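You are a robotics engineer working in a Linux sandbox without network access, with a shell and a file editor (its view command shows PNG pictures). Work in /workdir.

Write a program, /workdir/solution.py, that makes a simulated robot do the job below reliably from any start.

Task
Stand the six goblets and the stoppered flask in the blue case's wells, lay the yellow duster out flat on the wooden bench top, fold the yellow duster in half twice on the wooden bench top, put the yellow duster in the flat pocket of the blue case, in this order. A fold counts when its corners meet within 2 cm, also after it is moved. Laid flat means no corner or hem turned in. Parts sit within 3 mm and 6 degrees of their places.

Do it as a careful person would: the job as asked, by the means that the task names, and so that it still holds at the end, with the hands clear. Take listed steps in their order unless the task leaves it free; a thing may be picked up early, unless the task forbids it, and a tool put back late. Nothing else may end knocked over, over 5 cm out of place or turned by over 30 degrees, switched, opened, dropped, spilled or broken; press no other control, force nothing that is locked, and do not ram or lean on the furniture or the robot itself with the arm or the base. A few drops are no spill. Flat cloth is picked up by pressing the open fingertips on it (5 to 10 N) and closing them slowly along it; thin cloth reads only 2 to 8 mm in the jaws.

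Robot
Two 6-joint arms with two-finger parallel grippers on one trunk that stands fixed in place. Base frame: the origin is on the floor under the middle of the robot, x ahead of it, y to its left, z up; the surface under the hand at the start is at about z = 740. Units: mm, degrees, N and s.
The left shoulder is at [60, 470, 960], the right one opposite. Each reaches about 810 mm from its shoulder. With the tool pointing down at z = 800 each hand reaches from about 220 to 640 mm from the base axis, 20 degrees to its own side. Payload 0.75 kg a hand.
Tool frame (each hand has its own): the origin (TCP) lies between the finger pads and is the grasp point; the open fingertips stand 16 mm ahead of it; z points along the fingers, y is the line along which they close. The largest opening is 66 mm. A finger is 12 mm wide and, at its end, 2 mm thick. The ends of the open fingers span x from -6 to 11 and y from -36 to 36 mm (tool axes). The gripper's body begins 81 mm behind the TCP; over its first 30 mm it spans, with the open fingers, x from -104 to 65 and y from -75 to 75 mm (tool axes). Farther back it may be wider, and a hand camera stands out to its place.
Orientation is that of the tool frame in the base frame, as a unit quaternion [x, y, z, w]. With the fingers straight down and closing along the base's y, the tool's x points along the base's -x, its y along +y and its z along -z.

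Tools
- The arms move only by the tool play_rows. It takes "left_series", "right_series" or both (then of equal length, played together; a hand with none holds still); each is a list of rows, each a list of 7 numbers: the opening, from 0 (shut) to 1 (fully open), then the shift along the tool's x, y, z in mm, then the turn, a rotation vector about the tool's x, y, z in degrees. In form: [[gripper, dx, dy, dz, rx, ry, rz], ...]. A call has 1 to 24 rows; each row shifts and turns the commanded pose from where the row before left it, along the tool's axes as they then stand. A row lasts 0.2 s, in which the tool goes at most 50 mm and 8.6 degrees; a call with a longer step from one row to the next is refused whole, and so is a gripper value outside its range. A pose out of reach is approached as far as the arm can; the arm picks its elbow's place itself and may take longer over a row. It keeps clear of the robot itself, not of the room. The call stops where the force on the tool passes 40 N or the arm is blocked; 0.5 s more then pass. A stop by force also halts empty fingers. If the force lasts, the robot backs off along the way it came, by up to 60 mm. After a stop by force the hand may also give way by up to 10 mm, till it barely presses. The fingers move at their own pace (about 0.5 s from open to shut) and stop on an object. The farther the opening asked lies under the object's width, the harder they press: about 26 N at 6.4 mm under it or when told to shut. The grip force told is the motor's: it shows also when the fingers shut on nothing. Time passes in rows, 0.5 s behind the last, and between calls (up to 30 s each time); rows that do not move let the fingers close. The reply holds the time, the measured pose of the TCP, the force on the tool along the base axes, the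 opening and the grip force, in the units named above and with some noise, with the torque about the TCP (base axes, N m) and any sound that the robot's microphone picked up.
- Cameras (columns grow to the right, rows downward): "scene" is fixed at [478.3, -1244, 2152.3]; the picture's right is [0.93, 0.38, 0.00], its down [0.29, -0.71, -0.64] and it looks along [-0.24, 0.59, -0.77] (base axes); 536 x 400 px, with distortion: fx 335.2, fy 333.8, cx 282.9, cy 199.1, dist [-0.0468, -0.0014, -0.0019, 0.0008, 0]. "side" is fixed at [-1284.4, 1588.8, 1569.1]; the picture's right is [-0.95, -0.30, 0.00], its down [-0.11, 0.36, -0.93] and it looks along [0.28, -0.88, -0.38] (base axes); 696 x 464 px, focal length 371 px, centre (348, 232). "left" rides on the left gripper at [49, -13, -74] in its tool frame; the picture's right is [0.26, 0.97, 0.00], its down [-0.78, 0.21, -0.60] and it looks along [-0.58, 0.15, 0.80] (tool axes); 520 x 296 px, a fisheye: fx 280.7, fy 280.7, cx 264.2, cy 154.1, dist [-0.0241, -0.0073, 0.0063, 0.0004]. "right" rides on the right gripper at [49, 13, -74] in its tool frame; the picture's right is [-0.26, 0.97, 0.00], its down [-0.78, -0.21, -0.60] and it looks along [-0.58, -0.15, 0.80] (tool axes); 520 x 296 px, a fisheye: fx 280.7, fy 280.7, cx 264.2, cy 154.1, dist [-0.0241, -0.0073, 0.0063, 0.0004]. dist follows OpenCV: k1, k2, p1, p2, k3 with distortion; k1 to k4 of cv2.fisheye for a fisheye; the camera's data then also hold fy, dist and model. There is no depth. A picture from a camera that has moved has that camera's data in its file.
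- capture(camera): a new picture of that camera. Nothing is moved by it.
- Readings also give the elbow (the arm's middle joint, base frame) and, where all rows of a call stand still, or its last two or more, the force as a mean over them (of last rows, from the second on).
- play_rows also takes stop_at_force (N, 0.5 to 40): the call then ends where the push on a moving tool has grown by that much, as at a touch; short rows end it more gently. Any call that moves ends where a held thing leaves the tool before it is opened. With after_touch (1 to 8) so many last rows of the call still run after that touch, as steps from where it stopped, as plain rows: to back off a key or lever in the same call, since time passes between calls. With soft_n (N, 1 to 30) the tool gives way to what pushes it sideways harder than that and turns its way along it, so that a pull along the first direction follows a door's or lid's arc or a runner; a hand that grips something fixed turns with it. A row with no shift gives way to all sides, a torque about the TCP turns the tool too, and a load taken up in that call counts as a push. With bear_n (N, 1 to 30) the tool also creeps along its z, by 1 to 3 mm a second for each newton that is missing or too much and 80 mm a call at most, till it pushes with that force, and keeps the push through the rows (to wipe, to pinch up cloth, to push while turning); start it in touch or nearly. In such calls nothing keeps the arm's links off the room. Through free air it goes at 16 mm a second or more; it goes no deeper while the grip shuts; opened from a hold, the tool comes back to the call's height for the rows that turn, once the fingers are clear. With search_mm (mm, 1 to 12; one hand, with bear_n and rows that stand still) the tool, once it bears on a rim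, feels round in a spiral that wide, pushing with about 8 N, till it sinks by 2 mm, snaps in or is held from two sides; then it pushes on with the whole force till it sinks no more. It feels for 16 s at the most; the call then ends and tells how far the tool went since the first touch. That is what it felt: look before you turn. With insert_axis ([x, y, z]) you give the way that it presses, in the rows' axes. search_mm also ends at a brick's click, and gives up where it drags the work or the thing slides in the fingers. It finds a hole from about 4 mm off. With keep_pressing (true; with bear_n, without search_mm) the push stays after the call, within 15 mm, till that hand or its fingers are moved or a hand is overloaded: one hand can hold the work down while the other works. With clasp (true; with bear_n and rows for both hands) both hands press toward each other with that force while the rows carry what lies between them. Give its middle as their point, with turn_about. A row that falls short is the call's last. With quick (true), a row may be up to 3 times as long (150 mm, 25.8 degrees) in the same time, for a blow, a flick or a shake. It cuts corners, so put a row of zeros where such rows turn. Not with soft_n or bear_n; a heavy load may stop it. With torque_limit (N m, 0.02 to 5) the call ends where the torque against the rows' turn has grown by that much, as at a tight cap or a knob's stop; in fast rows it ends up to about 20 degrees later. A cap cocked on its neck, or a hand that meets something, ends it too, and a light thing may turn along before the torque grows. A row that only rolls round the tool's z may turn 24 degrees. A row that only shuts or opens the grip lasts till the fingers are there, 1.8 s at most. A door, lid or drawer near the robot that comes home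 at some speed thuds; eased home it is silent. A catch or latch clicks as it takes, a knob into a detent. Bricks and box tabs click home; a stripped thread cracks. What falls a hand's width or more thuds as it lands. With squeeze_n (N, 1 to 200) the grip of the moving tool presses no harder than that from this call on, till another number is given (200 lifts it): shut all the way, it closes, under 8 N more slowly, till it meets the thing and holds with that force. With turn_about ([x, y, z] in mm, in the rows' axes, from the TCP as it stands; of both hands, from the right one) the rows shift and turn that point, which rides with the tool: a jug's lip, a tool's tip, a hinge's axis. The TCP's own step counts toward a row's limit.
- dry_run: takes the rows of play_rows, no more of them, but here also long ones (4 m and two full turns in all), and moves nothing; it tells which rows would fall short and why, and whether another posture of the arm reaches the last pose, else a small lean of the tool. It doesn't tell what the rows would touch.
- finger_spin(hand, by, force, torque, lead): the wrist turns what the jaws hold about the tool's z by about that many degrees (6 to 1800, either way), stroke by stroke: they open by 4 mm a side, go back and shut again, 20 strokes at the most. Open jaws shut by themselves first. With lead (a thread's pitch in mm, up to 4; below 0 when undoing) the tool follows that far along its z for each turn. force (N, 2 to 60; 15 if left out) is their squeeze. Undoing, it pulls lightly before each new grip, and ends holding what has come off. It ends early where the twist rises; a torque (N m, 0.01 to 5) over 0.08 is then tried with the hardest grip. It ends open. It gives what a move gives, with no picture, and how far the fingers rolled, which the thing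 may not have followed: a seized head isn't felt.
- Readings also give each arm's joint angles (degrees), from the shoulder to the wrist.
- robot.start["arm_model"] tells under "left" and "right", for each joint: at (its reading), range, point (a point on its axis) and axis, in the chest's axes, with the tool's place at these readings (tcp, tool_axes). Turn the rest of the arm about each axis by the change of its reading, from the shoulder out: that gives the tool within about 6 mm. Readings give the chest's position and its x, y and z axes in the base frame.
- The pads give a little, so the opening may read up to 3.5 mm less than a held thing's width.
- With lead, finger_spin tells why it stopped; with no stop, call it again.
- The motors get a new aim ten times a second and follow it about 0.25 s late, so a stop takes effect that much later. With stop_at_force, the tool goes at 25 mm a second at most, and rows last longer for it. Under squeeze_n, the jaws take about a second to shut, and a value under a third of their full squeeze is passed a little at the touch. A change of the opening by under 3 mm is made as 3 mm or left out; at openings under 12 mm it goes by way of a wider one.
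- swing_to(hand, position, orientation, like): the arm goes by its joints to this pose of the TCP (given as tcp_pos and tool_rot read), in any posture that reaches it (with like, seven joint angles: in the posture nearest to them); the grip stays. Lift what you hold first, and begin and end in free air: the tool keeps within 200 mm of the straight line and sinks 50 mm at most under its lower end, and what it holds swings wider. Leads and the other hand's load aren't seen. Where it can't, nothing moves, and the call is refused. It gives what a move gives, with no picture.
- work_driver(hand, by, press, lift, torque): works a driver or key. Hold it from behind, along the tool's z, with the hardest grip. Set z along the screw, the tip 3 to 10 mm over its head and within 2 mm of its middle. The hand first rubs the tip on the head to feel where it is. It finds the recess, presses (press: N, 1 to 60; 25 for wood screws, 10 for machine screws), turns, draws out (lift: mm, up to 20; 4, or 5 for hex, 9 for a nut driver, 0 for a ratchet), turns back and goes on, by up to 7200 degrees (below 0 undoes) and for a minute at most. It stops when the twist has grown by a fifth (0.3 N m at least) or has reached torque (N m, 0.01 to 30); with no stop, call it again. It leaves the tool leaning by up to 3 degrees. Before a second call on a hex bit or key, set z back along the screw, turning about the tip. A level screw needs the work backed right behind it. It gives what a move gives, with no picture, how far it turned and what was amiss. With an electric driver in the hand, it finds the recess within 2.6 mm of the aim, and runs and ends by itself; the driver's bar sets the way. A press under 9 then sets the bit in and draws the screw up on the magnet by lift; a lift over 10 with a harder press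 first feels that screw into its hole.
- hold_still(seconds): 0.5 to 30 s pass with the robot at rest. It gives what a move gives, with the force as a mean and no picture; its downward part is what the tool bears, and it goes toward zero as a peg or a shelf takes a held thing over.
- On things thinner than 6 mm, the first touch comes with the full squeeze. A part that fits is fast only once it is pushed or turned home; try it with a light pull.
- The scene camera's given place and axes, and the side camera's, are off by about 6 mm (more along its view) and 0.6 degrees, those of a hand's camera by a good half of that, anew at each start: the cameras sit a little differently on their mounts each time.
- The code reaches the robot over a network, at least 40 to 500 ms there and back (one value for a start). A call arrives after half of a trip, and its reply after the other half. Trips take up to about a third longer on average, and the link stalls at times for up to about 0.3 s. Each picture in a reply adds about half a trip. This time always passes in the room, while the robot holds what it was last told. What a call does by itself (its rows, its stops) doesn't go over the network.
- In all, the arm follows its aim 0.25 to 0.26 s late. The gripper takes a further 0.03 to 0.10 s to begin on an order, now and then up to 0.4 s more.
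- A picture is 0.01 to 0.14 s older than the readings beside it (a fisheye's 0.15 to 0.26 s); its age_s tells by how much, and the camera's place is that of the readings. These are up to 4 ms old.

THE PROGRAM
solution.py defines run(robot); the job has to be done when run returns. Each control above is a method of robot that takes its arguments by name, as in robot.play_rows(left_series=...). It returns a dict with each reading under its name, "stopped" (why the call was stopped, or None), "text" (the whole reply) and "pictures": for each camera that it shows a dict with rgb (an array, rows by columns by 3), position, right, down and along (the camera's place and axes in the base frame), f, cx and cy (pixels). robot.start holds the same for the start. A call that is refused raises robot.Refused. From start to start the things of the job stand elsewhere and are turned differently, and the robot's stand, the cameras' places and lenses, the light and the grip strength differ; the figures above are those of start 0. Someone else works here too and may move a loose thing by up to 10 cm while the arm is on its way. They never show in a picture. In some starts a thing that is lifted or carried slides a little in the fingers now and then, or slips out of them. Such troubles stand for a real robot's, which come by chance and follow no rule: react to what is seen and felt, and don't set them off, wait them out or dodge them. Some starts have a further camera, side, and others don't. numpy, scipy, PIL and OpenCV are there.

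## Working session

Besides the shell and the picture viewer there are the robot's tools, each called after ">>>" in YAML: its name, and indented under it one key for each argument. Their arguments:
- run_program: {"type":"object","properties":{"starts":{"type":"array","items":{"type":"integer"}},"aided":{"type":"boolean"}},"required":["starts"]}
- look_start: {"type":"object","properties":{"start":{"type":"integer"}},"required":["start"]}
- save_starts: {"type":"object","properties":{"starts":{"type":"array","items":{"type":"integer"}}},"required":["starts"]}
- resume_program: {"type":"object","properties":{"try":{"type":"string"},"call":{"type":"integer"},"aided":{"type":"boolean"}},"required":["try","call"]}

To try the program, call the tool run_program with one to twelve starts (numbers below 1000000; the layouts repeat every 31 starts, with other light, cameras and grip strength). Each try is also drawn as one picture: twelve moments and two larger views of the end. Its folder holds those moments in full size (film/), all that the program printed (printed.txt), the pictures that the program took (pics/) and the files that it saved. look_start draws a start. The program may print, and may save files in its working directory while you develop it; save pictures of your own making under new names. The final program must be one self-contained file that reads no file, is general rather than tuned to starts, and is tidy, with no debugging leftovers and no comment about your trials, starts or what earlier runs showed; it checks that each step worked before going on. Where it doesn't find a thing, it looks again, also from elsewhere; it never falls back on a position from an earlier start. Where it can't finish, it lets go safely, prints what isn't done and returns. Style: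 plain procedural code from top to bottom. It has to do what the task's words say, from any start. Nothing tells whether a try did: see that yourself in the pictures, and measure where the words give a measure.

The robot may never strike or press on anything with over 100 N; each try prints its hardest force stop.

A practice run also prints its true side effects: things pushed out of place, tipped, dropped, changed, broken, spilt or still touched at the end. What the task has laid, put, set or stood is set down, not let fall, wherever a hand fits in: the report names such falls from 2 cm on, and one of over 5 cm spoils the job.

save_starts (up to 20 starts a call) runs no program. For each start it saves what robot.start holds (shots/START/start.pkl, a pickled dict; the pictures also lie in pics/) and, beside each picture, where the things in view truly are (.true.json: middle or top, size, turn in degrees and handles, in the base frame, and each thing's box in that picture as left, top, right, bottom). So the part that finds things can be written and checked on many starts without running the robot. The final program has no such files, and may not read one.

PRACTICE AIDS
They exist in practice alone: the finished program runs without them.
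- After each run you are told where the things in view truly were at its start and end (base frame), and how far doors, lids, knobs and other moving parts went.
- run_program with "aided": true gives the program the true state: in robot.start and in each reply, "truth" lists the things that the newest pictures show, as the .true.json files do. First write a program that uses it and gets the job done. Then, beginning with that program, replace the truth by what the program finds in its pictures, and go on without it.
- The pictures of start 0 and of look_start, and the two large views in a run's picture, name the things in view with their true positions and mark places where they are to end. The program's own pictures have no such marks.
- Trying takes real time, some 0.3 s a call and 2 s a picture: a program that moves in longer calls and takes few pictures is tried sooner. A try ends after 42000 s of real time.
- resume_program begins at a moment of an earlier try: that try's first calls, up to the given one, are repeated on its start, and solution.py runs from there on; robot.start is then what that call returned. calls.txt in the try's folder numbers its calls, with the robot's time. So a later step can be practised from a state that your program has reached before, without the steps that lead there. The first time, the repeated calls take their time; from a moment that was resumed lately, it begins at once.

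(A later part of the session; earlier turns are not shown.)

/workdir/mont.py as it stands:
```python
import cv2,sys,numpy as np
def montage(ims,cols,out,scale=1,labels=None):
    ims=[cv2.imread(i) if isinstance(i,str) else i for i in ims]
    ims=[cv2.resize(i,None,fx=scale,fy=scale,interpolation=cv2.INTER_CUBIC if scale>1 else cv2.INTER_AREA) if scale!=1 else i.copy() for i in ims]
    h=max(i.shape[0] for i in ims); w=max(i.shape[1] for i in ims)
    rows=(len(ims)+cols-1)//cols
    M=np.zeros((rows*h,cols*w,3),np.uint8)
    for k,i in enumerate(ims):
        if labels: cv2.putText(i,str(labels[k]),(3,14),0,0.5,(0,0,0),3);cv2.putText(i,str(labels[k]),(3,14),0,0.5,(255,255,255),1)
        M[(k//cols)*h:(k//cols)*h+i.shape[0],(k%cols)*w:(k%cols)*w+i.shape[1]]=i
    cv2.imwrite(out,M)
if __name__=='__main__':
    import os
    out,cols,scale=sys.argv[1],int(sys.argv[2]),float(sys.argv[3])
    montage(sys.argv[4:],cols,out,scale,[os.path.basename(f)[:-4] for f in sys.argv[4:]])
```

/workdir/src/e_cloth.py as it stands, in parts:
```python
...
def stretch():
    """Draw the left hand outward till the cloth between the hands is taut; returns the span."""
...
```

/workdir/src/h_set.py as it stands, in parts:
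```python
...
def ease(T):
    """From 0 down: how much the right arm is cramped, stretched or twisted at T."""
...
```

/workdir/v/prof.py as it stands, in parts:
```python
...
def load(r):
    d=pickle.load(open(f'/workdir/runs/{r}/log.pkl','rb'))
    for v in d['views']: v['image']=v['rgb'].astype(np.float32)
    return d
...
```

```bash
cd /workdir; awk '/SET DONE/,0' runs/075_start20/log.txt | grep -v "map view\| then \|case [0-9]" | sed 's/\.0//g; s/, /,/g; s/ miss .*//; s/ {}//' | cut -c1-170 | grep -v "stretch\|MARK\|lack\| clamp " | tail -95
```

```text
[348 634s] flat? 72150 sides [253. 265. 276. 285.] dents [ 3.7 23.7  5.1  7.9] hollow 17.9 doubt 0
[351 644s] drag [406. 224.] [-98.  91.] -65
[356 651s] ironed open 0.9 top 768 corners [[605,413,741],[478,169,741],[250,306,753],[347,511,742]] sides [275,266,227,276,371,366]
[356 651s] flat? 70162 sides [244. 286. 281. 252.] dents [4.8 6.8 8.6 8.5] hollow 10.1 doubt 0
[359 661s] drag [442. 230.] [97.  6.] 53
[363 668s] ironed open 0.92 top 766 corners [[602,448,741],[606,226,741],[341,178,746],[329,451,742]] sides [222,270,273,273,376,357]
[363 668s] flat? 71546 sides [254. 256. 276. 289.] dents [ 5.4 19.4  5.3  9.5] hollow 14.5 doubt 0
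[366 678s] drag [379. 230.] [-66. 113.] -65
[371 685s] ironed open 0.89 top 771 corners [[609,410,741],[472,171,741],[251,331,741],[351,510,742]] sides [275,273,206,276,367,360]
[371 685s] flat? 69017 sides [266. 289. 276. 232.] dents [9.5 9.8 9.5 7.7] hollow 23.5 doubt 0
[374 695s] drag [429. 232.] [109.   7.] 65
[378 702s] ironed open 0.87 top 768 corners [[607,445,741],[610,242,741],[354,180,742],[334,453,742]] sides [203,263,273,273,366,347]
[378 702s] flat? 68698 sides [248. 252. 272. 290.] dents [ 4.8 26.3  9.  11.6] hollow 19.3 doubt 0
[381 713s] drag [397. 223.] [-94.  96.] -65
[386 719s] ironed open 0.87 top 775 corners [[603,402,741],[470,161,741],[247,318,741],[342,489,742]] sides [275,273,196,275,366,352]
[386 719s] flat? 67831 sides [266. 290. 271. 233.] dents [11.7  9.2 10.3 13.3] hollow 30.3 doubt 0
[389 730s] drag [444. 219.] [105.  33.] 65
[394 738s] ironed open 0.88 top 769 corners [[603,441,741],[611,247,741],[352,174,741],[330,447,742]] sides [194,269,274,273,366,345]
[394 738s] flat? 68590 sides [253. 247. 272. 292.] dents [ 6.8 26.7  9.9 11.3] hollow 20.2 doubt 0
[394 738s] flat? 68590 sides [253. 247. 272. 292.] dents [ 6.8 26.7  9.9 11.3] hollow 20.2 doubt 0
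[394 738s] SPREAD
[398 745s] pinch left [400. 235. 744.] yaw -82 tilt 0 down [ 0.2 -1.6 -6.6 -0.3 -0.3 -0.1] [-0.9  1.1  9.9]
[401 755s]  width 1.8
[414 774s] lowest right [ 374.  135. 1077.] views 5 hang 293 angle 90 ('c0','err',array([2.,3.,2.]),'others',array([ -2., 99.,106.,335.]))
[418 784s] clamped 1.7 span 278 corners in tool [[24,-2,-3],[-28,97,35]]
[435 809s] lowest left [ 392.  131. 1041.] views 4 hang 330 angle 98 ('c2','err',array([0.,1.,2.]),'others',array([ -2., 99.,121.,311.]))
[439 820s] clamped 1.6 span 306 corners in tool [[30,-0,-4],[-57,-11,63]]
[448 842s] draped open 0.48 top 813 corners [[394,72,798],[385,265,741],[478,434,803],[275,294,741]] sides [201,203,254,259,372,113]
[452 849s] glance view 104 n 1 area 34297 open 0.51
[452 849s]  open 0.51 top 813 corners [[394,73,797],[385,264,741],[503,424,768],[275,294,741]] sides [199,202,264,258,369,114]
[455 855s] pinch left [336. 258. 744.] yaw -56 tilt 0 down [-0.1 -1.1 -6.7 -0.2 -0.1  0.5] [-0.3  0.6  9.5]
[458 861s]  width 1.7
[464 874s] hung open 0.16 top 1088 corners [[333,81,1067],[350,103,862],[347,351,844],[307,336,1061]] sides [207,249,221,256,351,309]
[475 898s] flat? 68361 sides [252. 279. 274. 244.] dents [4.4 1.8 4.7 9.9] hollow 18 doubt 0
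[478 907s] drag [415. 313.] [126. -29.] -65
[482 913s] ironed open 0.91 top 761 corners [[237,244,742],[449,89,761],[615,254,745],[419,445,741]] sides [263,235,274,272,378,358]
[482 913s] flat? 72133 sides [272. 261. 252. 283.] dents [6.3 5.  5.1 5.3] hollow 4.9 doubt 0
[485 924s] drag [416. 365.] [109.  -4.] -65
[491 933s] ironed open 0.87 top 765 corners [[325,389,741],[391,129,765],[648,194,745],[595,388,741]] sides [269,266,200,270,377,331]
[491 933s] flat? 69128 sides [274. 240. 260. 289.] dents [11.6  1.8 20.3 10.4] hollow 16.4 doubt 0
[494 943s] drag [406. 224.] [-79. -49.] 0
[500 954s] ironed open 0.97 top 763 corners [[248,335,741],[331,81,763],[586,149,745],[509,407,741]] sides [268,264,270,271,387,372]
[500 954s] flat? 74781 sides [273. 267. 275. 274.] dents [6.6 2.2 1.4 4.4] hollow 5.1 doubt 0
[504 968s] drag [422. 323.] [94.  6.] -65
[508 973s] ironed open 0.87 top 765 corners [[389,434,741],[317,175,764],[574,108,745],[587,379,741]] sides [270,266,271,205,374,339]
[508 973s] flat? 68924 sides [284. 264. 224. 284.] dents [12.9  6.4  4.8  6.6] hollow 8.9 doubt 0
[511 983s] drag [362. 218.] [-93. -34.] 0
[517 994s] ironed open 0.97 top 763 corners [[280,395,741],[233,132,763],[492,73,745],[544,340,741]] sides [269,266,272,270,386,374]
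[517 994s] flat? 75131 sides [279. 269. 269. 276.] dents [9.9 2.3 2.9 2.8] hollow 7.4 doubt 0
[520 1003s] drag [489. 281.] [-46. 137.] 62
[525 1010s] ironed open 0.97 top 761 corners [[219,393,741],[307,143,761],[562,219,745],[472,479,741]] sides [267,267,275,267,385,375]
[525 1010s] flat? 76278 sides [279. 276. 273. 274.] dents [6.2 0.7 2.1 4.3] hollow 4.2 doubt 0
[525 1010s] flat? 76278 sides [279. 276. 273. 274.] dents [6.2 0.7 2.1 4.3] hollow 4.2 doubt 0
[525 1010s] FLAT open 0.97 top 761 corners [[219,393,741],[307,143,761],[562,219,745],[472,479,741]] sides [267,267,275,267,385,375]
[526 1011s] frame [[301,127],[566,212],[476,473],[217,387]] goal [394. 226.] 86
[526 1011s]  open 0.97 top 761 corners [[219,393,741],[307,143,761],[562,219,745],[472,479,741]] sides [267,267,275,267,385,375]
[529 1019s] drag [455. 218.] [-32. -92.] -22
[536 1030s] right sees [[0,1],[-1,-0],[-1,-0]] [ 3.6 -6.8 -4.8]
[536 1030s] glance view 115 n 1 area 64573 open 0.99
[536 1030s] frame [[252,94],[525,92],[515,370],[252,367]] goal [394. 226.] 86
[536 1030s]  open 0.99 top 757 corners [[255,367,741],[263,102,757],[533,99,745],[520,373,741]] sides [266,270,274,265,386,374]
[541 1037s] pinch right [398. 111. 744.] yaw -269 tilt 34 down [ 1.4  6.1  0.8  1.  -0.4 -0.2] [ -9.1 -13.2   9.2]
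[545 1044s] pinch left [387. 354. 744.] yaw -89 tilt 0 down [ 0.5 -0.4 -6.6 -0.2 -0.1  0.2] [-0.8  0.8  9.9]
[548 1050s]  width 1.6
[551 1056s]  width 2
[552 1056s] pinched open 0.88 top 766 corners [[281,373,741],[282,102,757],[520,95,744],[518,370,741]] sides [271,239,275,237,367,357]
[557 1065s] skew -9.7 drift 0
[558 1065s] hanging open 0.1 top 919 corners [[440,367,805],[408,102,790],[439,77,781],[438,352,775]] sides [267,41,274,34,290,252]
[566 1084s] FOLD1 area 41249 sides [140,292,145,285] dents [1,6,14,4] open 0.52 corners [[389,372,741],[408,98,741],[419,80,741],[424,356,741]] APART [21,38]
[570 1092s] bench end 661 0.31297365 [ 260.  488. 1228.] board says 665.7777975724491
[573 1101s] felt [391.7 667.9 720.2] seen 661 [ 5.7  8.5 -3.5]
[574 1102s] to end [  0. 318.] 1 size 278
[578 1113s] drag [353. 310.] [  1. 170.] 1
[587 1129s] to end [  0. 151.] 3 size 278
[591 1141s] drag [362. 477.] [  3. 111.] 3
[595 1145s] to end [ 0. 40.] 0 size 278
[598 1151s] drag [371. 588.] [ 0. 40.] 0
[604 1158s] to end [ 0. 13.] 0 size 278
[607 1164s] drag [373. 615.] [-0. 13.] 0
[613 1171s] to end [0. 2.] -1 size 278
[613 1171s] at end area 41249 sides [139,276,147,280] dents [40,55,316,319] open 0.52 corners [[404,688,722],[432,422,741],[440,406,743],[439,682,737]] APART [18,39]
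[618 1181s] clamped open 0.52 top 761 corners [[403,692,759],[432,423,741],[440,407,743],[438,683,742]] sides [271,18,276,40,288,259]
[625 1195s] FOLD2 area 20425 sides [149,146,140,134] dents [1,6,3,10] open 0.26 corners [[406,395,749],[433,424,741],[440,405,741],[445,408,744]] APART [7,20,21,36,41,41]
[634 1224s] drag [414. 442.] [ -9. 164.] 91
[638 1229s] turned area 20337 sides [136,149,144,139] dents [11,1,6,2] open 0.26 corners [[456,593,749],[434,620,741],[455,625,741],[453,629,744]] APART [5,21,21,33,36,36
[638 1229s] to end [ 0. 42.] 11 size 144
[641 1235s] drag [382. 587.] [11. 41.] 11
[647 1243s] to end [-2.  4.] 0 size 144
[647 1243s] at end area 20337 sides [135,149,145,139] dents [25,21,53,24] open 0.26 corners [[468,645,746],[441,669,741],[460,676,740],[457,681,744]] APART [7,20,20,33,36
[652 1255s] clamped open 0.26 top 777 corners [[470,648,745],[442,669,748],[462,677,751],[459,676,761]] sides [35,22,10,34,31,23]
[663 1285s] glance view 130 n 1 area 19773 open 0.25
[663 1285s] PACKED area 19773 sides [133,165,138,128] dents [5,6,10,6] open 0.25 corners [[449,-55,759],[422,-10,758],[441,-6,758],[437,-3,762]] APART [7,17,19,50,53,54]
[664 1286s] room [12. -1. 20. 29.]
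[670 1298s] END open 0.25 top 790 corners [[449,-55,759],[422,-10,758],[441,-6,758],[437,-3,762]] sides [53,19,7,54,50,17]
[670 1298s] real time 2682
```

```bash
cd /workdir; cat src/d_cloth_see.py
```

```text
# ---------------------------------------------------------------- seeing the duster

MAP_ORIGIN = np.array([130.0, -260.0])
MAP_SHAPE = (690, 1060)


def yellowness(view):
    """Over 1 where a pixel shows the duster, about 0 on the bench."""
    r, g, b = np.moveaxis(cv2.GaussianBlur(view["image"], (0, 0), 0.7) + 6, -1, 0)
    hue = np.log(g / b) - 0.9 * np.log(r / g)
    wood = (np.abs(hue - 0.08) < 0.17) & (r > 1.1 * g) & (g > 1.1 * b) & (g > 60) & (r < 255)
    base, redness = (np.median(hue[wood]), np.median((r / g)[wood])) if wood.sum() > 500 else (0.06, 1.22)
    unclipped = np.where(r > 255, np.maximum(r, np.minimum(g, 240) * redness), r)
    score = (np.log(g / b) - 0.9 * np.log(unclipped / g) - base) / 0.2
    score = np.maximum(score, np.where(b < 0.96 * g, (g - 238) / 15, 0))
    return np.where((r > 0.95 * g) & (g > 35), np.minimum(score, 2), 0).astype(np.float32)


def map_points(cells):
    return np.asarray(cells, float) + MAP_ORIGIN


def bench_map(view, z=BENCH + 1, slant=1.5):
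    """The picture's yellowness on a 1 mm map of the level z; nan where it does not show."""
    x, y = MAP_ORIGIN
    grid = level_grid(x, x + MAP_SHAPE[0], y, y + MAP_SHAPE[1], z, 1.0)
    pixels = project(view, grid)
    score = np.where(ARM[view["hand"]]["fingers"], np.nan, yellowness(view)).astype(np.float32)
    flat = sample(score, pixels, np.nan)
    eye = view["T"][:3, 3]
    flat[np.hypot(grid[..., 0] - eye[0], grid[..., 1] - eye[1]) > slant * (eye[2] - z)] = np.nan
    return flat


def largest_patch(mask):
    """The largest joined part of a mask, with its holes filled."""
    contours, _ = cv2.findContours(mask.astype(np.uint8), cv2.RETR_EXTERNAL, cv2.CHAIN_APPROX_NONE)
    patch = np.zeros(mask.shape, np.uint8)
    if contours:
        cv2.drawContours(patch, [max(contours, key=cv2.contourArea)], -1, 1, -1)
    return patch > 0


def outline_of(patch):
    """Points 1 mm apart round a patch of the map, anticlockwise."""
    contour = max(cv2.findContours(patch.astype(np.uint8), cv2.RETR_EXTERNAL, cv2.CHAIN_APPROX_NONE)[0], key=len)
    points = gaussian_filter1d(map_points(contour[:, 0, ::-1]), 1.0, axis=0, mode="wrap")
    if np.sum(points[:, 0] * np.roll(points[:, 1], -1) - points[:, 1] * np.roll(points[:, 0], -1)) < 0:
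        points = points[::-1]
    points = np.vstack([points, points[:1]])
    run = np.r_[0, np.cumsum(np.linalg.norm(np.diff(points, axis=0), axis=1))]
    return np.stack([np.interp(np.arange(0, run[-1], 1.0), run, column) for column in points.T], 1)


def cross2(a, b):
    return a[..., 0] * b[..., 1] - a[..., 1] * b[..., 0]


def fit_line(points):
    """A point on the line through points, and its direction."""
    return points.mean(0), np.linalg.svd(points - points.mean(0), full_matrices=False)[2][0]


def shape_from(flat):
    """The duster as a map shows it, or None."""
    patch = largest_patch(cv2.morphologyEx((np.nan_to_num(flat) > 1).astype(np.uint8), cv2.MORPH_OPEN, disk(1)))
    if patch.sum() < 1500:
        return None
    outline = outline_of(patch)
    cells = np.rint(outline - MAP_ORIGIN).astype(int)
    doubtful = grown(np.isnan(flat) & ~patch, 3)[cells[:, 0], cells[:, 1]]
    return dict(patch=patch, outline=outline, doubtful=doubtful, area=float(patch.sum()),
                middle=map_points(np.argwhere(patch).mean(0)))


def depth_in(shape, spot):
    """How far inside the duster's outline a spot lies."""
    return cv2.pointPolygonTest(shape["outline"].astype(np.float32), (float(spot[0]), float(spot[1])), True)


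def frame_of(shape):
    """The four-sided figure that fits the duster's outline: its corners, anticlockwise from the near right."""
    points = shape["outline"][~shape["doubtful"] & (shape["outline"][:, 0] > BENCH_EDGE + 6)]
    corners = cv2.boxPoints(cv2.minAreaRect(shape["outline"].astype(np.float32))).astype(float)
    corners = corners[np.argsort([(heading(c - corners.mean(0)) + 180) % 360 for c in corners])]
    for reach in (22, 10, 5):
        lines = []
        for a, b in zip(corners, np.roll(corners, -1, 0)):
            along = (points - a) @ (b - a) / length(b - a) ** 2
            near = points[(along > 0.1) & (along < 0.9) & (np.abs(cross2(unit(b - a), points - a)) < reach)]
            lines.append(fit_line(near) if len(near) > 0.3 * length(b - a) else (a, unit(b - a)))
        corners = np.array([p + u * cross2(q - p, v) / cross2(u, v) for (p, u), (q, v) in zip(lines[-1:] + lines, lines)])
    return corners


def box_round(spot, size):
    """Points along the sides of a square."""
    steps = np.linspace(-size / 2, size / 2, 7)
    return np.array([(x, y) for x in steps for y in steps if size / 2 in (abs(x), abs(y))]) + np.asarray(spot)[:2]


def overhead(points, twist):
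    """The pose from which the left camera shows most of these places of the bench, as much from above as it can."""
    arm, points = ARM["left"], np.c_[points, np.full(len(points), BENCH)]
    free = cv2.distanceTransform(np.pad(~arm["fingers"], 1).astype(np.uint8), cv2.DIST_L2, 3)[1:-1, 1:-1]
    middle, plans = (points.min(0) + points.max(0)) / 2, []
    for distance, slant, lean, swing in product(range(280, 581, 60), (24, 34, 44), (0, 10, 20, 30), range(-twist, twist + 1, 45)):
        R = aimed(bearing("left", middle), lean) @ turn(2, swing) @ turn(1, slant)
        sight = R @ turn(2, -15) @ turn(1, -slant) @ UP
        T = pose(middle - distance * sight - R @ arm["mount"][:3, 3], R)
        shown = np.minimum(sample(free, project(arm["lens"], points, T @ arm["mount"])), 8).mean() / 8
        plans.append((distance / 60 + lean / 6 + abs(swing) / 90 - 100 * shown, T))
    for _, T in sorted(plans, key=lambda plan: plan[0]):
        if (reachable("left", T) and length((T[:3, 3] - shoulder("left"))[:2]) > 215
                and clearance("left", T, FULL) > 30 and hands_apart("left", T) > 60):
            return T
    raise Trouble("the left camera cannot be brought over the duster")


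def glance(points, twist=135):
    """A map from one picture of these places."""
    go("left", overhead(points, twist), grip=FULL, rest=2)
    return bench_map(snap("left"))


def survey(points):
    """Map the duster, which is expected within these places; look again wherever its outline is hidden."""
    flat, shape = np.full(MAP_SHAPE, np.nan, np.float32), None
    for _ in range(4):
        flat = np.where(np.isnan(flat), glance(points), flat)
        shape = shape_from(flat)
        if shape is None or shape["doubtful"].sum() < 6:
            break
        hidden = shape["outline"][shape["doubtful"]]
        points = box_round(hidden[np.argsort(np.linalg.norm(hidden - hidden[0], axis=1))[len(hidden) // 3]], 220)
    dev_shape(shape, flat)  #DEV
    return shape


def low_points(view, top):
    """Where the outline of the duster hanging from `top` points down: the camera's place, the ray there, and one along either side."""
    fingers = ARM[view["hand"]]["fingers"]
    axis = project(view, top - np.arange(60, 420, 20)[:, None] * UP)
    near = cv2.polylines(np.zeros(fingers.shape, np.uint8), [axis.astype(np.int32)], False, 1, 290) > 0
    cloth = largest_patch((yellowness(view) > 0.9) & near & ~fingers)
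    if cloth.sum() < 300:
        return []
    pixels = max(cv2.findContours(cloth.astype(np.uint8), cv2.RETR_EXTERNAL, cv2.CHAIN_APPROX_NONE)[0], key=len)[:, 0]
    hidden = grown(np.pad(fingers | ~near, 1, constant_values=True), 4)[pixels[:, 1] + 1, pixels[:, 0] + 1]
    sights = rays(view, gaussian_filter1d(pixels.astype(float), 1.0, axis=0, mode="wrap"))
    inward = unit(np.roll(sights, 10, 0) - sights) + unit(np.roll(sights, -10, 0) - sights)
    pointed = inward[:, 2] * np.linalg.norm(inward, axis=1)
    lows = np.flatnonzero((pointed == maximum_filter1d(pointed, 25, mode="wrap")) & (pointed > 0.25) & ~hidden)
    return [np.array([view["T"][:3, 3], *sights[np.array([k, k - 26, k + 26]) % len(sights)]])
            for k in lows[np.argsort(sights[lows, 2])][:4]]


def meeting_point(lows):
    squares = [np.eye(3) - np.outer(low[1], low[1]) for low in lows]
    return np.linalg.solve(sum(squares), sum(square @ low[0] for square, low in zip(squares, lows)))


def hems_at(lows):
    """The directions of the two hems that meet in a corner, from its outline in several pictures."""
    fits = []
    for swaps in product((0, 1), repeat=len(lows) - 1):
        hems, misfit = [], 0
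        for side in (0, 1):
            edges = [(low[1], low[2 + (side ^ swap)]) for low, swap in zip(lows, (0, *swaps))]
            _, sizes, axes = np.linalg.svd([unit(np.cross(*edge)) for edge in edges])
            hems.append(axes[2] * np.sign(axes[2] @ sum(b - a for a, b in edges)))
            misfit += sizes[2]
        fits.append((misfit + 0.15 * abs(hems[0] @ hems[1]), hems))
    return min(fits, key=lambda fit: fit[0])[1]


def lowest_corner(hand, top, height, drop):
    """Look from five sides at the duster hanging from `top`: its lowest corner, at least `drop` lower, and the hems there."""
    aim, seen, corners = np.r_[top[:2], height + 30], [], []
    for swing in (30, 10, -10, -30, -50):
        poses = [viewing_pose(hand, aim - lower * UP, bearing(hand, top) + SIDE[hand] * swing, tilt, 280)
                 for lower in (0, 30, 60, 120) for tilt in sorted(range(24, 79, 3), key=lambda t: abs(t - 54))]
        go(hand, first_reachable(hand, poses), grip=FULL, rest=3)
        seen.append(low_points(snap(hand), top))
        if seen[-1]:
            eye, ray = seen[-1][0][:2]
            aim[2] = np.clip(eye[2] + ray[2] * length((top - eye)[:2]), height - 70, height + 70) + 30
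    for i, j in combinations(range(5), 2):
        for pair in product(seen[i], seen[j]) if j - i > 1 else ():
            spot = meeting_point(pair)
            misses = [[length(np.cross(spot - low[0], low[1])) for low in lows] for lows in seen]
            agreeing = [lows[int(np.argmin(miss))] for lows, miss in zip(seen, misses) if min(miss, default=9) < 3.5]
            if len(agreeing) > 2 and length((spot - top)[:2]) < 140 and top[2] - spot[2] > drop:
                corners.append((meeting_point(agreeing), agreeing))
    if not corners:
        return None
    tip, agreeing = min(corners, key=lambda corner: corner[0][2] - 6 * len(corner[1]))
    hems = hems_at(agreeing); c = dev_now(); k = None if c is None else np.linalg.norm(c - tip, axis=1).argmin()  #DEV
    dev_print("lowest", hand, tip.round(), "views", len(agreeing), "hang", round(top[2] - tip[2]), "angle", round(np.degrees(np.arccos(hems[0] @ hems[1]))), "" if c is None else ("c%d" % k, "err", (tip - c[k]).round(), "others", (np.sort(c[:, 2]) - tip[2]).round()))  #DEV
    return tip, hems_at(agreeing)
```

```bash
cd /workdir; cat up.py maps.py; grep -n "map view" runs/075_start20/log.txt | sed -n 20,34p | cut -c1-120; cat src/z_dev.py | sed -n 1,110p
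```

```text
import pickle,numpy as np,cv2,sys
from mont import montage
# up.py RUN cols scale [ids] : views turned upright (+ maps) -> v/a.png
L=pickle.load(open('/workdir/runs/%s/log.pkl'%sys.argv[1],'rb')); V=L['views']; S=L.get('shown') or {}
if len(sys.argv)>4: V=[V[int(i)] for i in sys.argv[4].split(',')]
ims=[];lab=[]
for v in V:
    ims.append(v['rgb'][::-1,::-1,::-1].copy()); lab.append(str(v['id'])+v['hand'][0]+' c%d'%v['call'])
    if v['id'] in S: ims.append(cv2.resize(S[v['id']][:,:,::-1],(296,296),interpolation=cv2.INTER_AREA)); lab.append('map')
montage(ims,int(sys.argv[2]),'/workdir/v/a.png',float(sys.argv[3]),lab)
import pickle,numpy as np,cv2,sys
from mont import montage
# maps.py RUN[,RUN] cols scale [ids] : only the maps -> v/a.png
ims=[];lab=[]
for r in sys.argv[1].split(','):
    L=pickle.load(open('/workdir/runs/%s/log.pkl'%r,'rb')); S=L.get('shown') or {}
    ids=sorted(S) if len(sys.argv)<5 else [sorted(S)[int(i)] for i in sys.argv[4].split(',')]
    for i in ids: ims.append(S[i][:,:,::-1].copy()); lab.append('%s %d'%(r[9:],i))
montage(ims,int(sys.argv[2]),'/workdir/v/a.png',float(sys.argv[3]),lab)
465:[508 973s] map view 111 n 1 area 68924.0 open 0.87
471:[517 994s] map view 112 n 1 area 75131.0 open 0.97
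477:[525 1010s] map view 113 n 1 area 76278.0 open 0.97
487:[534 1026s] map view 114 n 1 area 74340.0 open 0.99
502:[566 1084s] map view 116 n 1 area 41249.0 open 0.52
510:[587 1129s] map view 119 n 3 area 41539.0 open 0.53
513:[595 1145s] map view 120 n 1 area 41512.0 open 0.52
516:[604 1158s] map view 122 n 2 area 41153.0 open 0.53
519:[613 1171s] map view 124 n 2 area 40631.0 open 0.52
525:[625 1195s] map view 125 n 1 area 20425.0 open 0.26
530:[638 1229s] map view 127 n 2 area 20337.0 open 0.26
534:[647 1243s] map view 129 n 2 area 20477.0 open 0.26


# ---------------------------------------------------------------- development harness
import pickle, time, traceback
DEV = dict(views=[], calls=[], lines=[], n=0)
RESUME = None
np.set_printoptions(linewidth=200, suppress=True, precision=1)


class Spy:
    def __init__(self, robot):
        self._r, self.start, self.Refused = robot, robot.start, robot.Refused
        DEV["truth"] = robot.start.get("truth"); DEV["clock"] = robot.start.get("clock")

    def __getattr__(self, name):
        def call(**k):
            r = getattr(self._r, name)(**k)
            DEV["n"] += 1
            if "left_torque" in r: self._last = {a: np.array(b) for a, b in r.items() if "torque" in a}
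            DEV["truth"] = r.get("truth")
            for t in dev_truth("blue presentation case"): WORLD.setdefault("true_case", np.r_[t["centre"][:2], 0])
            DEV["clock"] = r.get("clock", DEV.get("clock"))
            DEV["calls"].append((DEV["n"], name, {a: b for a, b in k.items() if "series" not in a}, r["text"], r.get("truth")))
            return r
        return call


def dev_print(*a):
    DEV["lines"].append("[%d %.0fs] " % (DEV["n"], DEV.get("clock") or 0) + " ".join(str(x) for x in a))


def dev_view(view):
    view["id"] = len(DEV["views"]); view["call"] = DEV["n"]; view["truth"] = DEV.get("truth")
    view["tools"] = {h: tool(h) for h in ARM}; view["mount"] = mount(view["hand"]); view["case"] = WORLD.get("case")
    DEV["views"].append(view)


def dev_truth(name):
    return [t for t in DEV.get("truth") or [] if t["name"] == name]


def dev_map():
    """truth frame -> program frame"""
    return WORLD["board"] @ pose(-WORLD["true_case"])


def dev_cloth():
    t = dev_truth("yellow duster")
    if not t:
        dev_scene(); t = dev_truth("yellow duster")
    if not t:
        return None
    return carry(dev_map(), t[0]["own_corners"])


def dev_report(tag):
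    t = dev_truth("yellow duster")
    if t:
        c = dev_cloth()
        dev_print(tag, "open", t[0]["lies_open"], "top", t[0]["top_z"], "corners", c.round().tolist(),
                  "sides", [round(length(c[i] - c[(i + 1) % 4])) for i in range(4)] + [round(length(c[i] - c[i + 2])) for i in range(2)], {k: v for k, v in t[0].items() if k not in ("name", "centre", "corners", "top_z", "own_corners", "lies_open", "box")})


def dev_now(tag=None):
    dev_scene()
    if tag: dev_report(tag)
    return dev_cloth()


def dev_mark(name):
    take_readings(WORLD["robot"].play_rows(left_series=still_rows("left", 1)))
    dev_print("MARK", name, "call", DEV["n"])
    pickle.dump((DEV["n"], ARM, {k: v for k, v in WORLD.items() if k not in ("robot", "views")}), open("mark_%s.pkl" % name, "wb"))


def dev_resume(robot):
    if not RESUME:
        return False
    import base64
    marks = [pickle.loads(base64.b64decode(m)) for m in RESUME]
    def off(m):
        if "left_tcp_pos" not in robot.start: return 0
        return sum(length(chain(h, m[1][h]["q"])[0][:3, 3] - robot.start[h + "_tcp_pos"]) for h in ARM)
    DEV["n"], arm, world = min(marks, key=off)
    for h in ARM: ARM[h].update(arm[h])
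    WORLD.update(world); WORLD["robot"] = robot; WORLD.setdefault("board", WORLD["case"]); WORLD.setdefault("misses", []); WORLD.setdefault("seated", []); WORLD.setdefault("in vain", [])
    if "left_tcp_pos" in robot.start:
        take_readings(robot.start)
        for h in ARM:
            if np.abs(ARM[h]["q"] - arm[h]["q"]).max() > 0.5: ARM[h].update(anchored=False, command=chain(h, ARM[h]["q"])[0], grip=0.0 if ARM[h]["width"] < 10 else FULL); anchor(h)
    if "lens" not in ARM["left"]: v = snap("left"); ARM["left"]["lens"] = {k: v[k] for k in ("f", "fy", "cx", "cy", "dist")}; DEV["views"].clear()
    return True


def dev_scene():
    WORLD["robot"].capture(camera="scene")


def dev_save():
    for v in DEV["views"]:
        for k in [k for k, x in v.items() if k != "rgb" and isinstance(x, np.ndarray) and x.size > 20000]:
            del v[k]
    pickle.dump(dict(views=DEV["views"], calls=DEV["calls"], arm=ARM, world={k: v for k, v in WORLD.items() if k != "robot"},
                     extra=DEV.get("extra"), shown=DEV.get("shown")), open("log.pkl", "wb"))
    open("log.txt", "w").write("\n".join(DEV["lines"]) + "\n")


JOB = run
```

```bash
cd /workdir; python3 - <<'E'
import pickle,cv2,numpy as np
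from mont import montage
L=pickle.load(open('runs/075_start20/log.pkl','rb')); V=L['views']
ims=[V[i]['rgb'][:,:,::-1].copy() for i in (113,114,115,116)]
montage(ims,2,'v/a.png',1.5,['113','114','115','116'])
E
```

```text
(no output)
```

View /workdir/v/a.png

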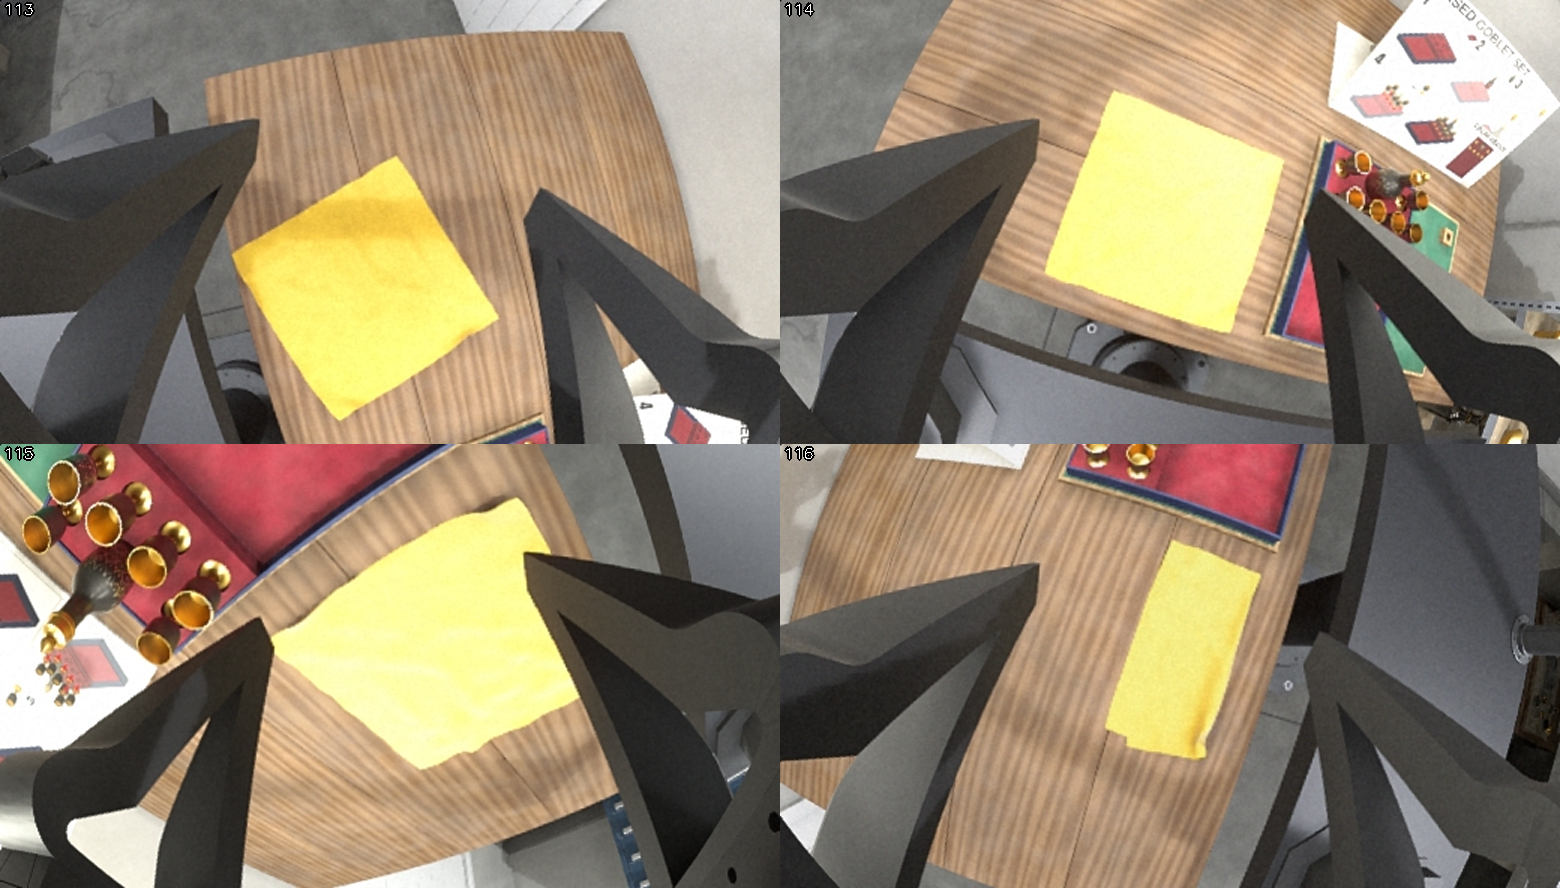

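```bash
cd /workdir
grep -n "def " src/b_see.py src/c_room.py src/g_set_see.py | cut -c1-110; sed -n '/def finger_shadow/,/^def /p;/def snap/,/^def /p;/def viewing_pose/,/^def /p' src/b_see.py src/g_set_see.py src/c_room.py; sed -n 260,433p src/a_core.py
```

```text
src/b_see.py:5:def told_camera(picture):
src/b_see.py:10:def project(view, points, T=None):
src/b_see.py:21:def rays(view, pixels):
src/b_see.py:33:def sample(image, pixels, outside=0.0):
src/b_see.py:42:def level_grid(x0, x1, y0, y1, z, step):
src/b_see.py:47:def chroma(colour):
src/b_see.py:52:def disk(radius):
src/b_see.py:56:def grown(mask, radius):
src/b_see.py:60:def finger_mask(views):
src/b_see.py:73:def snap(hand):
src/b_see.py:96:def case_edges(eye, board):
src/b_see.py:100:    def add(points, tangents, normals, inner, outer):
src/b_see.py:104:    def straight(a, b, normal, inner, outer, visible=True):
src/b_see.py:132:def edge_normals(view, T, points, tangents, normals):
src/b_see.py:140:def profiles(image, at, n, offsets):
src/b_see.py:147:def best_steps(slope, merit, offsets):
src/b_see.py:157:def inside(view, pixels, margin=3):
src/b_see.py:162:def find_case_edges(view, T, reach):
src/b_see.py:185:def pixel_slopes(view, T, points, n):
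src/b_see.py:191:def track_case(view, guess, doubt):
src/b_see.py:213:def match_case(view):
src/b_see.py:238:def fix_view(view, guess=None):
src/b_see.py:254:def follow_case(view, spread):
src/b_see.py:270:def refind_case(view):
src/b_see.py:279:def viewing_pose(hand, target, yaw, tilt, distance):
src/b_see.py:286:def park(hand):
src/b_see.py:290:def recentre(hand):
src/b_see.py:302:def calibrate(hand):
src/c_room.py:9:def box_shell(low, high, step=9.0):
src/c_room.py:15:def gripper_body(hand):
src/c_room.py:27:def finger_points(width):
src/c_room.py:37:def box_distance(points, low, high):
src/c_room.py:42:def rod_distance(points, a, b, radius):
src/c_room.py:51:def case_distance(points):
src/c_room.py:62:def clearance(hand, T, width, rods=None):
src/c_room.py:74:def hands_apart(hand, T):
src/g_set_see.py:19:def brassiness(view):
src/g_set_see.py:31:def paint(mask, view, points):
src/g_set_see.py:37:def finger_shadow(view):
src/g_set_see.py:46:def thing_shadow(view, things):
src/g_set_see.py:57:def thing_edges(kind, eye):
src/g_set_see.py:88:def sunken(points, eye):
src/g_set_see.py:96:def edges_in_view(view, kind, T):
src/g_set_see.py:105:def pixels_a_mm(view, point):
src/g_set_see.py:109:def find_thing_edges(view, kind, T, reach):
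src/g_set_see.py:131:def middle_of(kind, T):
src/g_set_see.py:135:def fit_thing(views, kind, guess, spread, reach=4.0):
src/g_set_see.py:146:        def misses(pose_):
src/g_set_see.py:162:def support(spot):
src/g_set_see.py:171:def standing(spot, level=None):
src/g_set_see.py:178:def brass_spots(views, level, radius):
src/g_set_see.py:192:def leave_out(views, things):
src/g_set_see.py:198:def resting_poses(kind, spot):
src/g_set_see.py:209:def match_thing(views, kind, poses, reach=12.0):
src/g_set_see.py:229:def find_standing(views):
src/g_set_see.py:245:def fit_resting(views, kind, spot, reach=12.0):
src/g_set_see.py:256:def find_resting(views, missing):
src/g_set_see.py:274:def well_pose(well):
src/g_set_see.py:278:def found_at(views, kind, place, T):
src/g_set_see.py:291:def find_set(views):
def snap(hand):
    """A picture from the hand's camera, placed by the arm model."""
    view = dict(WORLD["robot"].capture(camera=hand)["pictures"][hand])
    arm = ARM[hand]
    q = joints_for(hand, told_camera(view) @ inverse(arm["mount"]), arm["q"])
    if q is None or np.abs(q - arm["q"]).max() > 3:
        q = arm["q"]
    view.update(hand=hand, q=q, width=arm["width"], image=view["rgb"].astype(np.float32),
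                T=camera_model(hand, q)[0], fixed=False)
    dev_view(view)  #DEV
    return view


# ---------------------------------------------------------------- the case as a landmark

# The case's frame: origin under its middle, x from the pocket to the wells. The board's is the same until the case shifts.
GOBLET_WELLS = [(118, 72), (60, 72), (60, 24), (118, -72), (60, -24), (60, -72)]
FLASK_WELL = (118, 0)
WELLS = np.array([(*well, 15.2) for well in GOBLET_WELLS] + [(*FLASK_WELL, 23.3)])
SHADES = dict(rim=(85, 100, 160), wall=(25, 25, 50), red=(195, 65, 85), shade=(110, 35, 50),
              felt=(65, 130, 95), trim=(190, 150, 100), wood=(160, 122, 88))


def case_edges(eye, board):
def viewing_pose(hand, target, yaw, tilt, distance):
    """The tool's pose that shows `target` in the open upper middle of its camera's picture."""
    R = aimed(yaw, tilt)
    sight = R @ unit([-0.40, 0.10 * SIDE[hand], 0.91])
    return pose(np.asarray(target) - distance * sight - R @ ARM[hand]["mount"][:3, 3], R)


def park(hand):
def finger_shadow(view):
    mask = np.zeros(view["rgb"].shape[:2], np.uint8)
    if view["width"] < FULL - 3:
        points = finger_points(view["width"])
        for side in (points[:, 1] > 0, points[:, 1] < 0):
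            paint(mask, view, carry(view["T"] @ inverse(mount(view["hand"])), points[side]))
    return grown(mask, 3) | ARM[view["hand"]]["fingers"]


def thing_shadow(view, things):
        arm["q"] = q if q is not None and np.abs(q - told).max() < 1.0 else told
        arm["width"] = reply[hand + "_grip_width"]
        arm["torque"] = np.array(reply[hand + "_torque"])  #DEV
        arm["force"] = np.array(reply.get(hand + "_mean force", reply[hand + "_contact_force"]))
    return reply


def wake_up(robot):
    WORLD.clear()
    WORLD.update({"robot": robot, "misses": [], "seated": [], "in vain": []})
    take_readings(robot.start)
    for hand, arm in ARM.items():
        s = SIDE[hand]
        arm.update(errors=np.zeros(22), prior_mean=np.zeros(22), prior=np.diag(ERROR_SPREAD ** -2.0),
                   doubt=np.diag(ERROR_SPREAD ** 2), sightings=[], grip=FULL, anchored=False,
                   command=read_pose(robot.start, hand),
                   lag=np.array([[0.15, -0.02, -0.15, 0.15, 0.15, 0.15],
                                 [-0.15, -0.22, -1.0, -0.15, -0.15, -0.15]]))
        arm["mount"] = inverse(arm["command"]) @ told_camera(robot.start["pictures"][hand])


def lag_scale(hand, q):
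    """The shoulder's friction grows with its load."""
    return np.array([1, max(gravity_load(hand, q)[1], 2.0), 1, 1, 1, 1])


def rows_between(A, B, grip):
    step = inverse(A) @ B
    rotation = spin_of(step[:3, :3])
    n = int(max(1, np.ceil(length(step[:3, 3]) / 49), np.ceil(length(rotation) / 8.5)))
    part = spin(rotation / n)
    shifts = [np.linalg.matrix_power(part.T, k) @ step[:3, 3] / n for k in range(n)]
    return [[grip / FULL, *map(float, s), *map(float, rotation / n)] for s in shifts]


def still_rows(hand, n):
    return [[ARM[hand]["grip"] / FULL, 0, 0, 0, 0, 0, 0] for _ in range(n)]


def line(A, B, speed=30.0, n=None):
    """Poses from A (left out) to B, at most `speed` mm apart."""
    d = gap(B, A)
    n = n or int(max(1, np.ceil(length(d[:3]) / speed), np.ceil(length(d[3:]) / min(7.0, speed / 3))))
    return [nudged(A, d * k / n) for k in range(1, n + 1)]


def joint_path(hand, poses, q=None):
    """Motor angles along a path of true poses; None if the arm cannot follow it."""
    q, path = ARM[hand]["q"] if q is None else q, []
    for T in poses:
        new = true_joints(hand, T, q)
        if new is None or np.abs(new - q).max() > 60:
            return None
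        q = new
        path.append(q)
    return path


def commands_for(hand, path):
    """Commanded poses that lead the joints along a path, each ahead by its friction."""
    arm = ARM[hand]
    at = arm["q"].copy()
    aim = joints_for(hand, arm["command"], at)
    aim = at.copy() if aim is None else aim
    commands, travel = [], np.zeros(6)
    for q in path:
        step = q - at
        moves = np.abs(step) > 0.06
        lag = np.where(step > 0, arm["lag"][0], arm["lag"][1]) * lag_scale(hand, q)
        aim = np.where(moves, q + lag, aim)
        travel = np.where(moves, np.where(step * travel > 0, travel, 0) + step, travel)
        at = np.where(moves, q, at)
        commands.append(chain(hand, aim)[0])
    return commands, aim, travel


def play(series, **options):
    """Play rows for one or both hands. Returns the reason if they were cut short."""
    count = len(next(iter(series.values())))
    for first in range(0, count, 24):
        parts = {hand + "_series": rows[first:first + 24] for hand, rows in series.items()}
        try:
            reply = take_readings(WORLD["robot"].play_rows(**parts, **options))
        except WORLD["robot"].Refused as refusal:
            for hand in series:
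                ARM[hand].update(command=chain(hand, ARM[hand]["q"])[0], anchored=False)
            raise Trouble("a move was refused (%s)" % refusal) from refusal
        why = reply["stopped"] or ("out of reach" if "out of reach" in reply["text"] else None)
        if why or "bear_n" in options:
            for hand in series:
                ARM[hand].update(command=chain(hand, ARM[hand]["q"])[0], anchored=False)
        if why:
            dev_print("stopped:", why)  #DEV
            return why
    return None


def follow(paths, rest=0, grips=None, **options):
    """Lead one or both hands along paths of motor angles of equal length."""
    plans = {hand: commands_for(hand, path) for hand, path in paths.items()}
    series = {hand: [] for hand in paths}
    for k in range(len(next(iter(paths.values())))):
        for hand in paths if grips is not None else ():
            ARM[hand]["grip"] = float(grips[k])
        steps = {hand: rows_between(ARM[hand]["command"], plans[hand][0][k], ARM[hand]["grip"])
                 for hand in paths}
        most = max(len(rows) for rows in steps.values())
        for hand, rows in steps.items():
            series[hand] += rows + still_rows(hand, most - len(rows))
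            ARM[hand]["command"] = plans[hand][0][k]
    why = play({hand: rows + still_rows(hand, rest) for hand, rows in series.items()}, **options)
    for hand, (_, aim, travel) in plans.items():
        arm = ARM[hand]
        if arm["anchored"] and not options:
            seen = (aim - arm["q"]) / lag_scale(hand, arm["q"])
            for k, moved in enumerate((travel > 1.5, travel < -1.5)):
                arm["lag"][k] += 0.2 * moved * np.clip(seen - arm["lag"][k], -0.3, 0.3)
    return why


def trace(hand, poses, **options):
    path = joint_path(hand, poses)
    if path is None:
        raise Trouble("a move of the %s hand is out of its reach" % hand)
    return follow({hand: path}, **options)


def move(hand, T, speed=30.0, grip=None, **options):
    """Move the tool in a straight line to the true pose T."""
    if grip is not None:
        ARM[hand]["grip"] = float(grip)
    return trace(hand, line(tool(hand), T, speed), **options)


def anchor(hand):
    """In free air: make the commanded pose known again after a call that changed it."""
    arm = ARM[hand]
    if arm["anchored"]:
        return
    T = chain(hand, arm["q"] + arm["lag"].mean(0) * lag_scale(hand, arm["q"]))[0]
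    q = arm["q"]
    try:
        take_readings(WORLD["robot"].swing_to(
            hand=hand, position=T[:3, 3].tolist(), orientation=Rotation.from_matrix(T[:3, :3]).as_quat().tolist(),
            like=[float(a) for a in (q[0], q[1], 0, q[2], q[3], q[4], q[5])]))
    except WORLD["robot"].Refused as refusal:
        dev_print("anchor refused", refusal)  #DEV
        return
    arm.update(command=T, anchored=True)


def joint_line(hand, goal, q=None):
    q = ARM[hand]["q"] if q is None else q
    n = int(max(1, np.ceil(np.max(np.abs(goal - q) / [4, 4, 5, 7, 7, 7]))))
    return [q + (goal - q) * k / n for k in range(1, n + 1)]


def go(hand, T, grip=None, **options):
    """Move through free air to T: straight if the arm can, else by its joints."""
    anchor(hand)
    if grip is not None:
        ARM[hand]["grip"] = float(grip)
    goal = None if T is None else true_joints(hand, T, USUAL)
    if goal is None:
        raise Trouble("a pose of the %s hand is out of its reach" % hand)
    path = joint_path(hand, line(tool(hand), T, 38.0))
    if path is None or np.abs(path[-1] - goal).max() > 1:
        path = joint_line(hand, goal)
    return follow({hand: path}, **options)


def set_grip(hand, width, **options):
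    ARM[hand]["grip"] = float(width)
    return play({hand: still_rows(hand, 2)}, **options)
```

```bash
cd /workdir; sed -n 110,170p src/z_dev.py; cat src/t_lib.py src/t_full.py src/t_fold1.py src/t_cloth.py build.sh; grep -h "MARK placed\|MARK flat" runs/075*/log.txt; ls runs/075_start1/*.pkl | tr '\n' ' '
```

```text
def run(robot):
    t = time.time()
    try:
        main(Spy(robot))
    except Exception:
        dev_print(" | ".join(l.strip() for l in traceback.format_exc().splitlines() if "File" in l or ":" in l[:25])[-330:]); print(traceback.format_exc()[-80:])
    dev_print("real time", round(time.time() - t))
    dev_save()


def dev_draw(shape, flat, views, truth=None, centre=None):
    c = np.rint(centre if centre is not None else (shape["middle"] if shape else np.array([450, 250])))
    G = level_grid(c[0] - 200, c[0] + 200, c[1] - 200, c[1] + 200, BENCH + 1, 1.0)[::-1, ::-1]
    im = np.zeros((400, 400, 3), np.float32); done = np.zeros((400, 400), bool)
    for v in views:
        v.setdefault("image", v["rgb"].astype(np.float32))
        px = project(v, G); ok = sample((~ARM[v["hand"]]["fingers"]).astype(np.float32), px) > 0.99
        im[ok & ~done] = sample(v["image"], px)[ok & ~done]; done |= ok
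    im = im.astype(np.uint8).copy()
    P = lambda p: (int(round(c[1] + 199 - p[1])), int(round(c[0] + 199 - p[0])))
    if shape:
        for p, d in zip(shape["outline"][::3], shape["doubtful"][::3]): cv2.circle(im, P(p), 0, (255, 0, 0) if d else (0, 0, 255), -1)
    if truth is not None:
        for i, p in enumerate(truth):
            cv2.circle(im, P(p), 4, (0, 160, 0) if p[2] < 745 else (255, 0, 0), 1); cv2.putText(im, str(i), (P(p)[0] + 4, P(p)[1] - 4), 0, 0.4, (0, 110, 0), 1)
    return im


def dev_shape(shape, flat, tag="map", centre=None):
    views = [v for v in DEV["views"][DEV.get("mapped", 0):] if not v.get("board") and v["width"] > 60 and v["T"][2, 3] > 950][-5:] if tag == "map" else DEV["views"][-1:]
    DEV["mapped"] = len(DEV["views"])
    t = dev_truth("yellow duster")
    v = DEV["views"][-1]; v["tag"] = tag; v["group"] = [w["id"] for w in views]
    DEV.setdefault("shown", {})[v["id"]] = dev_draw(shape, flat, views, dev_cloth() if t and "true_case" in WORLD else None, centre)
    dev_print(tag, "view", v["id"], "n", len(views), "area", shape and shape["area"], "open", t and t[0]["lies_open"])


def dev_press(T, aim):
    arm = ARM["right"]
    dev_print("press", gap(tool("right"), T).round(1), "F", arm["force"], arm["width"])


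def dev_folded(tag, shape, frame=None):
    if shape is None: return dev_print(tag, "no shape")
    frame = frame_of(shape) if frame is None else frame
    c = dev_cloth(); t = dev_truth("yellow duster")[0] if c is not None else None
    text = ""
    if c is not None:
        d = {(i, j): length(c[i] - c[j]) for i in range(4) for j in range(i)}
        text = "open %.2f corners %s" % (t["lies_open"], c.round().astype(int).tolist())
        text += " APART %s" % sorted(round(v) for v in d.values() if v < 100)
    dev_print(tag, "area", round(shape["area"]), "sides", sides_of(frame).round().astype(int).tolist(), "dents", dents_of(shape, frame).round().astype(int).tolist(), text)


def dev_budget():
    DEV["mishaps"] = DEV.get("mishaps", 0) + 1
    if DEV["mishaps"] > DEV.get("budget", 99): raise SystemError("dev budget")


def dev_begin(robot):
    if not dev_resume(robot):
        wake_up(robot)
        park("left"); calibrate("right"); park("right"); calibrate("left")
        anchor("left"); dev_mark("cal")


def main(robot):
    DEV["budget"] = 3
    JOB(robot)
    dev_now("END")


def main(robot):
    dev_begin(robot)
    park("right")
    first_fold(find_duster())

def main(robot):
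    dev_begin(robot)
    DEV["budget"] = 2
    park("right")
    see_to_duster()
    dev_print("CLOTH DONE")
#!/bin/bash
# build.sh TESTFILE [MARK.pkl ...] : development build (the mark that fits robot.start is used)
cd /workdir; cat src/[a-s]_*.py src/z_dev.py src/t_lib.py src/$1.py > solution.py; shift
if [ -n "$1" ]; then echo "RESUME = []" >> solution.py; fi
for m in "$@"; do echo "RESUME.append('$(base64 -w0 $m)')" >> solution.py; python3 -c "import pickle;print('$m call',pickle.load(open('$m','rb'))[0])"; done
python3 -c "import solution"
[338 604s] MARK flat call 338
[358 647s] MARK placed call 358
[526 1011s] MARK flat call 526
[537 1031s] MARK placed call 537
[356 731s] MARK flat call 356
[359 736s] MARK placed call 359
runs/075_start1/log.pkl runs/075_start1/mark_atend2.pkl runs/075_start1/mark_atend4.pkl runs/075_start1/mark_diagonal.pkl runs/075_start1/mark_flat.pkl runs/075_start1/mark_fold1.pkl runs/075_start1/mark_fold1up.pkl runs/075_start1/mark_fold2.pkl runs/075_start1/mark_packed.pkl runs/075_start1/mark_placed.pkl runs/075_start1/mark_set0.pkl runs/075_start1/mark_set1.pkl runs/075_start1/mark_set2.pkl runs/075_start1/mark_set3.pkl runs/075_start1/mark_set4.pkl runs/075_start1/mark_set5.pkl runs/075_start1/mark_set6.pkl runs/075_start1/mark_set7.pkl runs/075_start1/mark_set8.pkl 
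```

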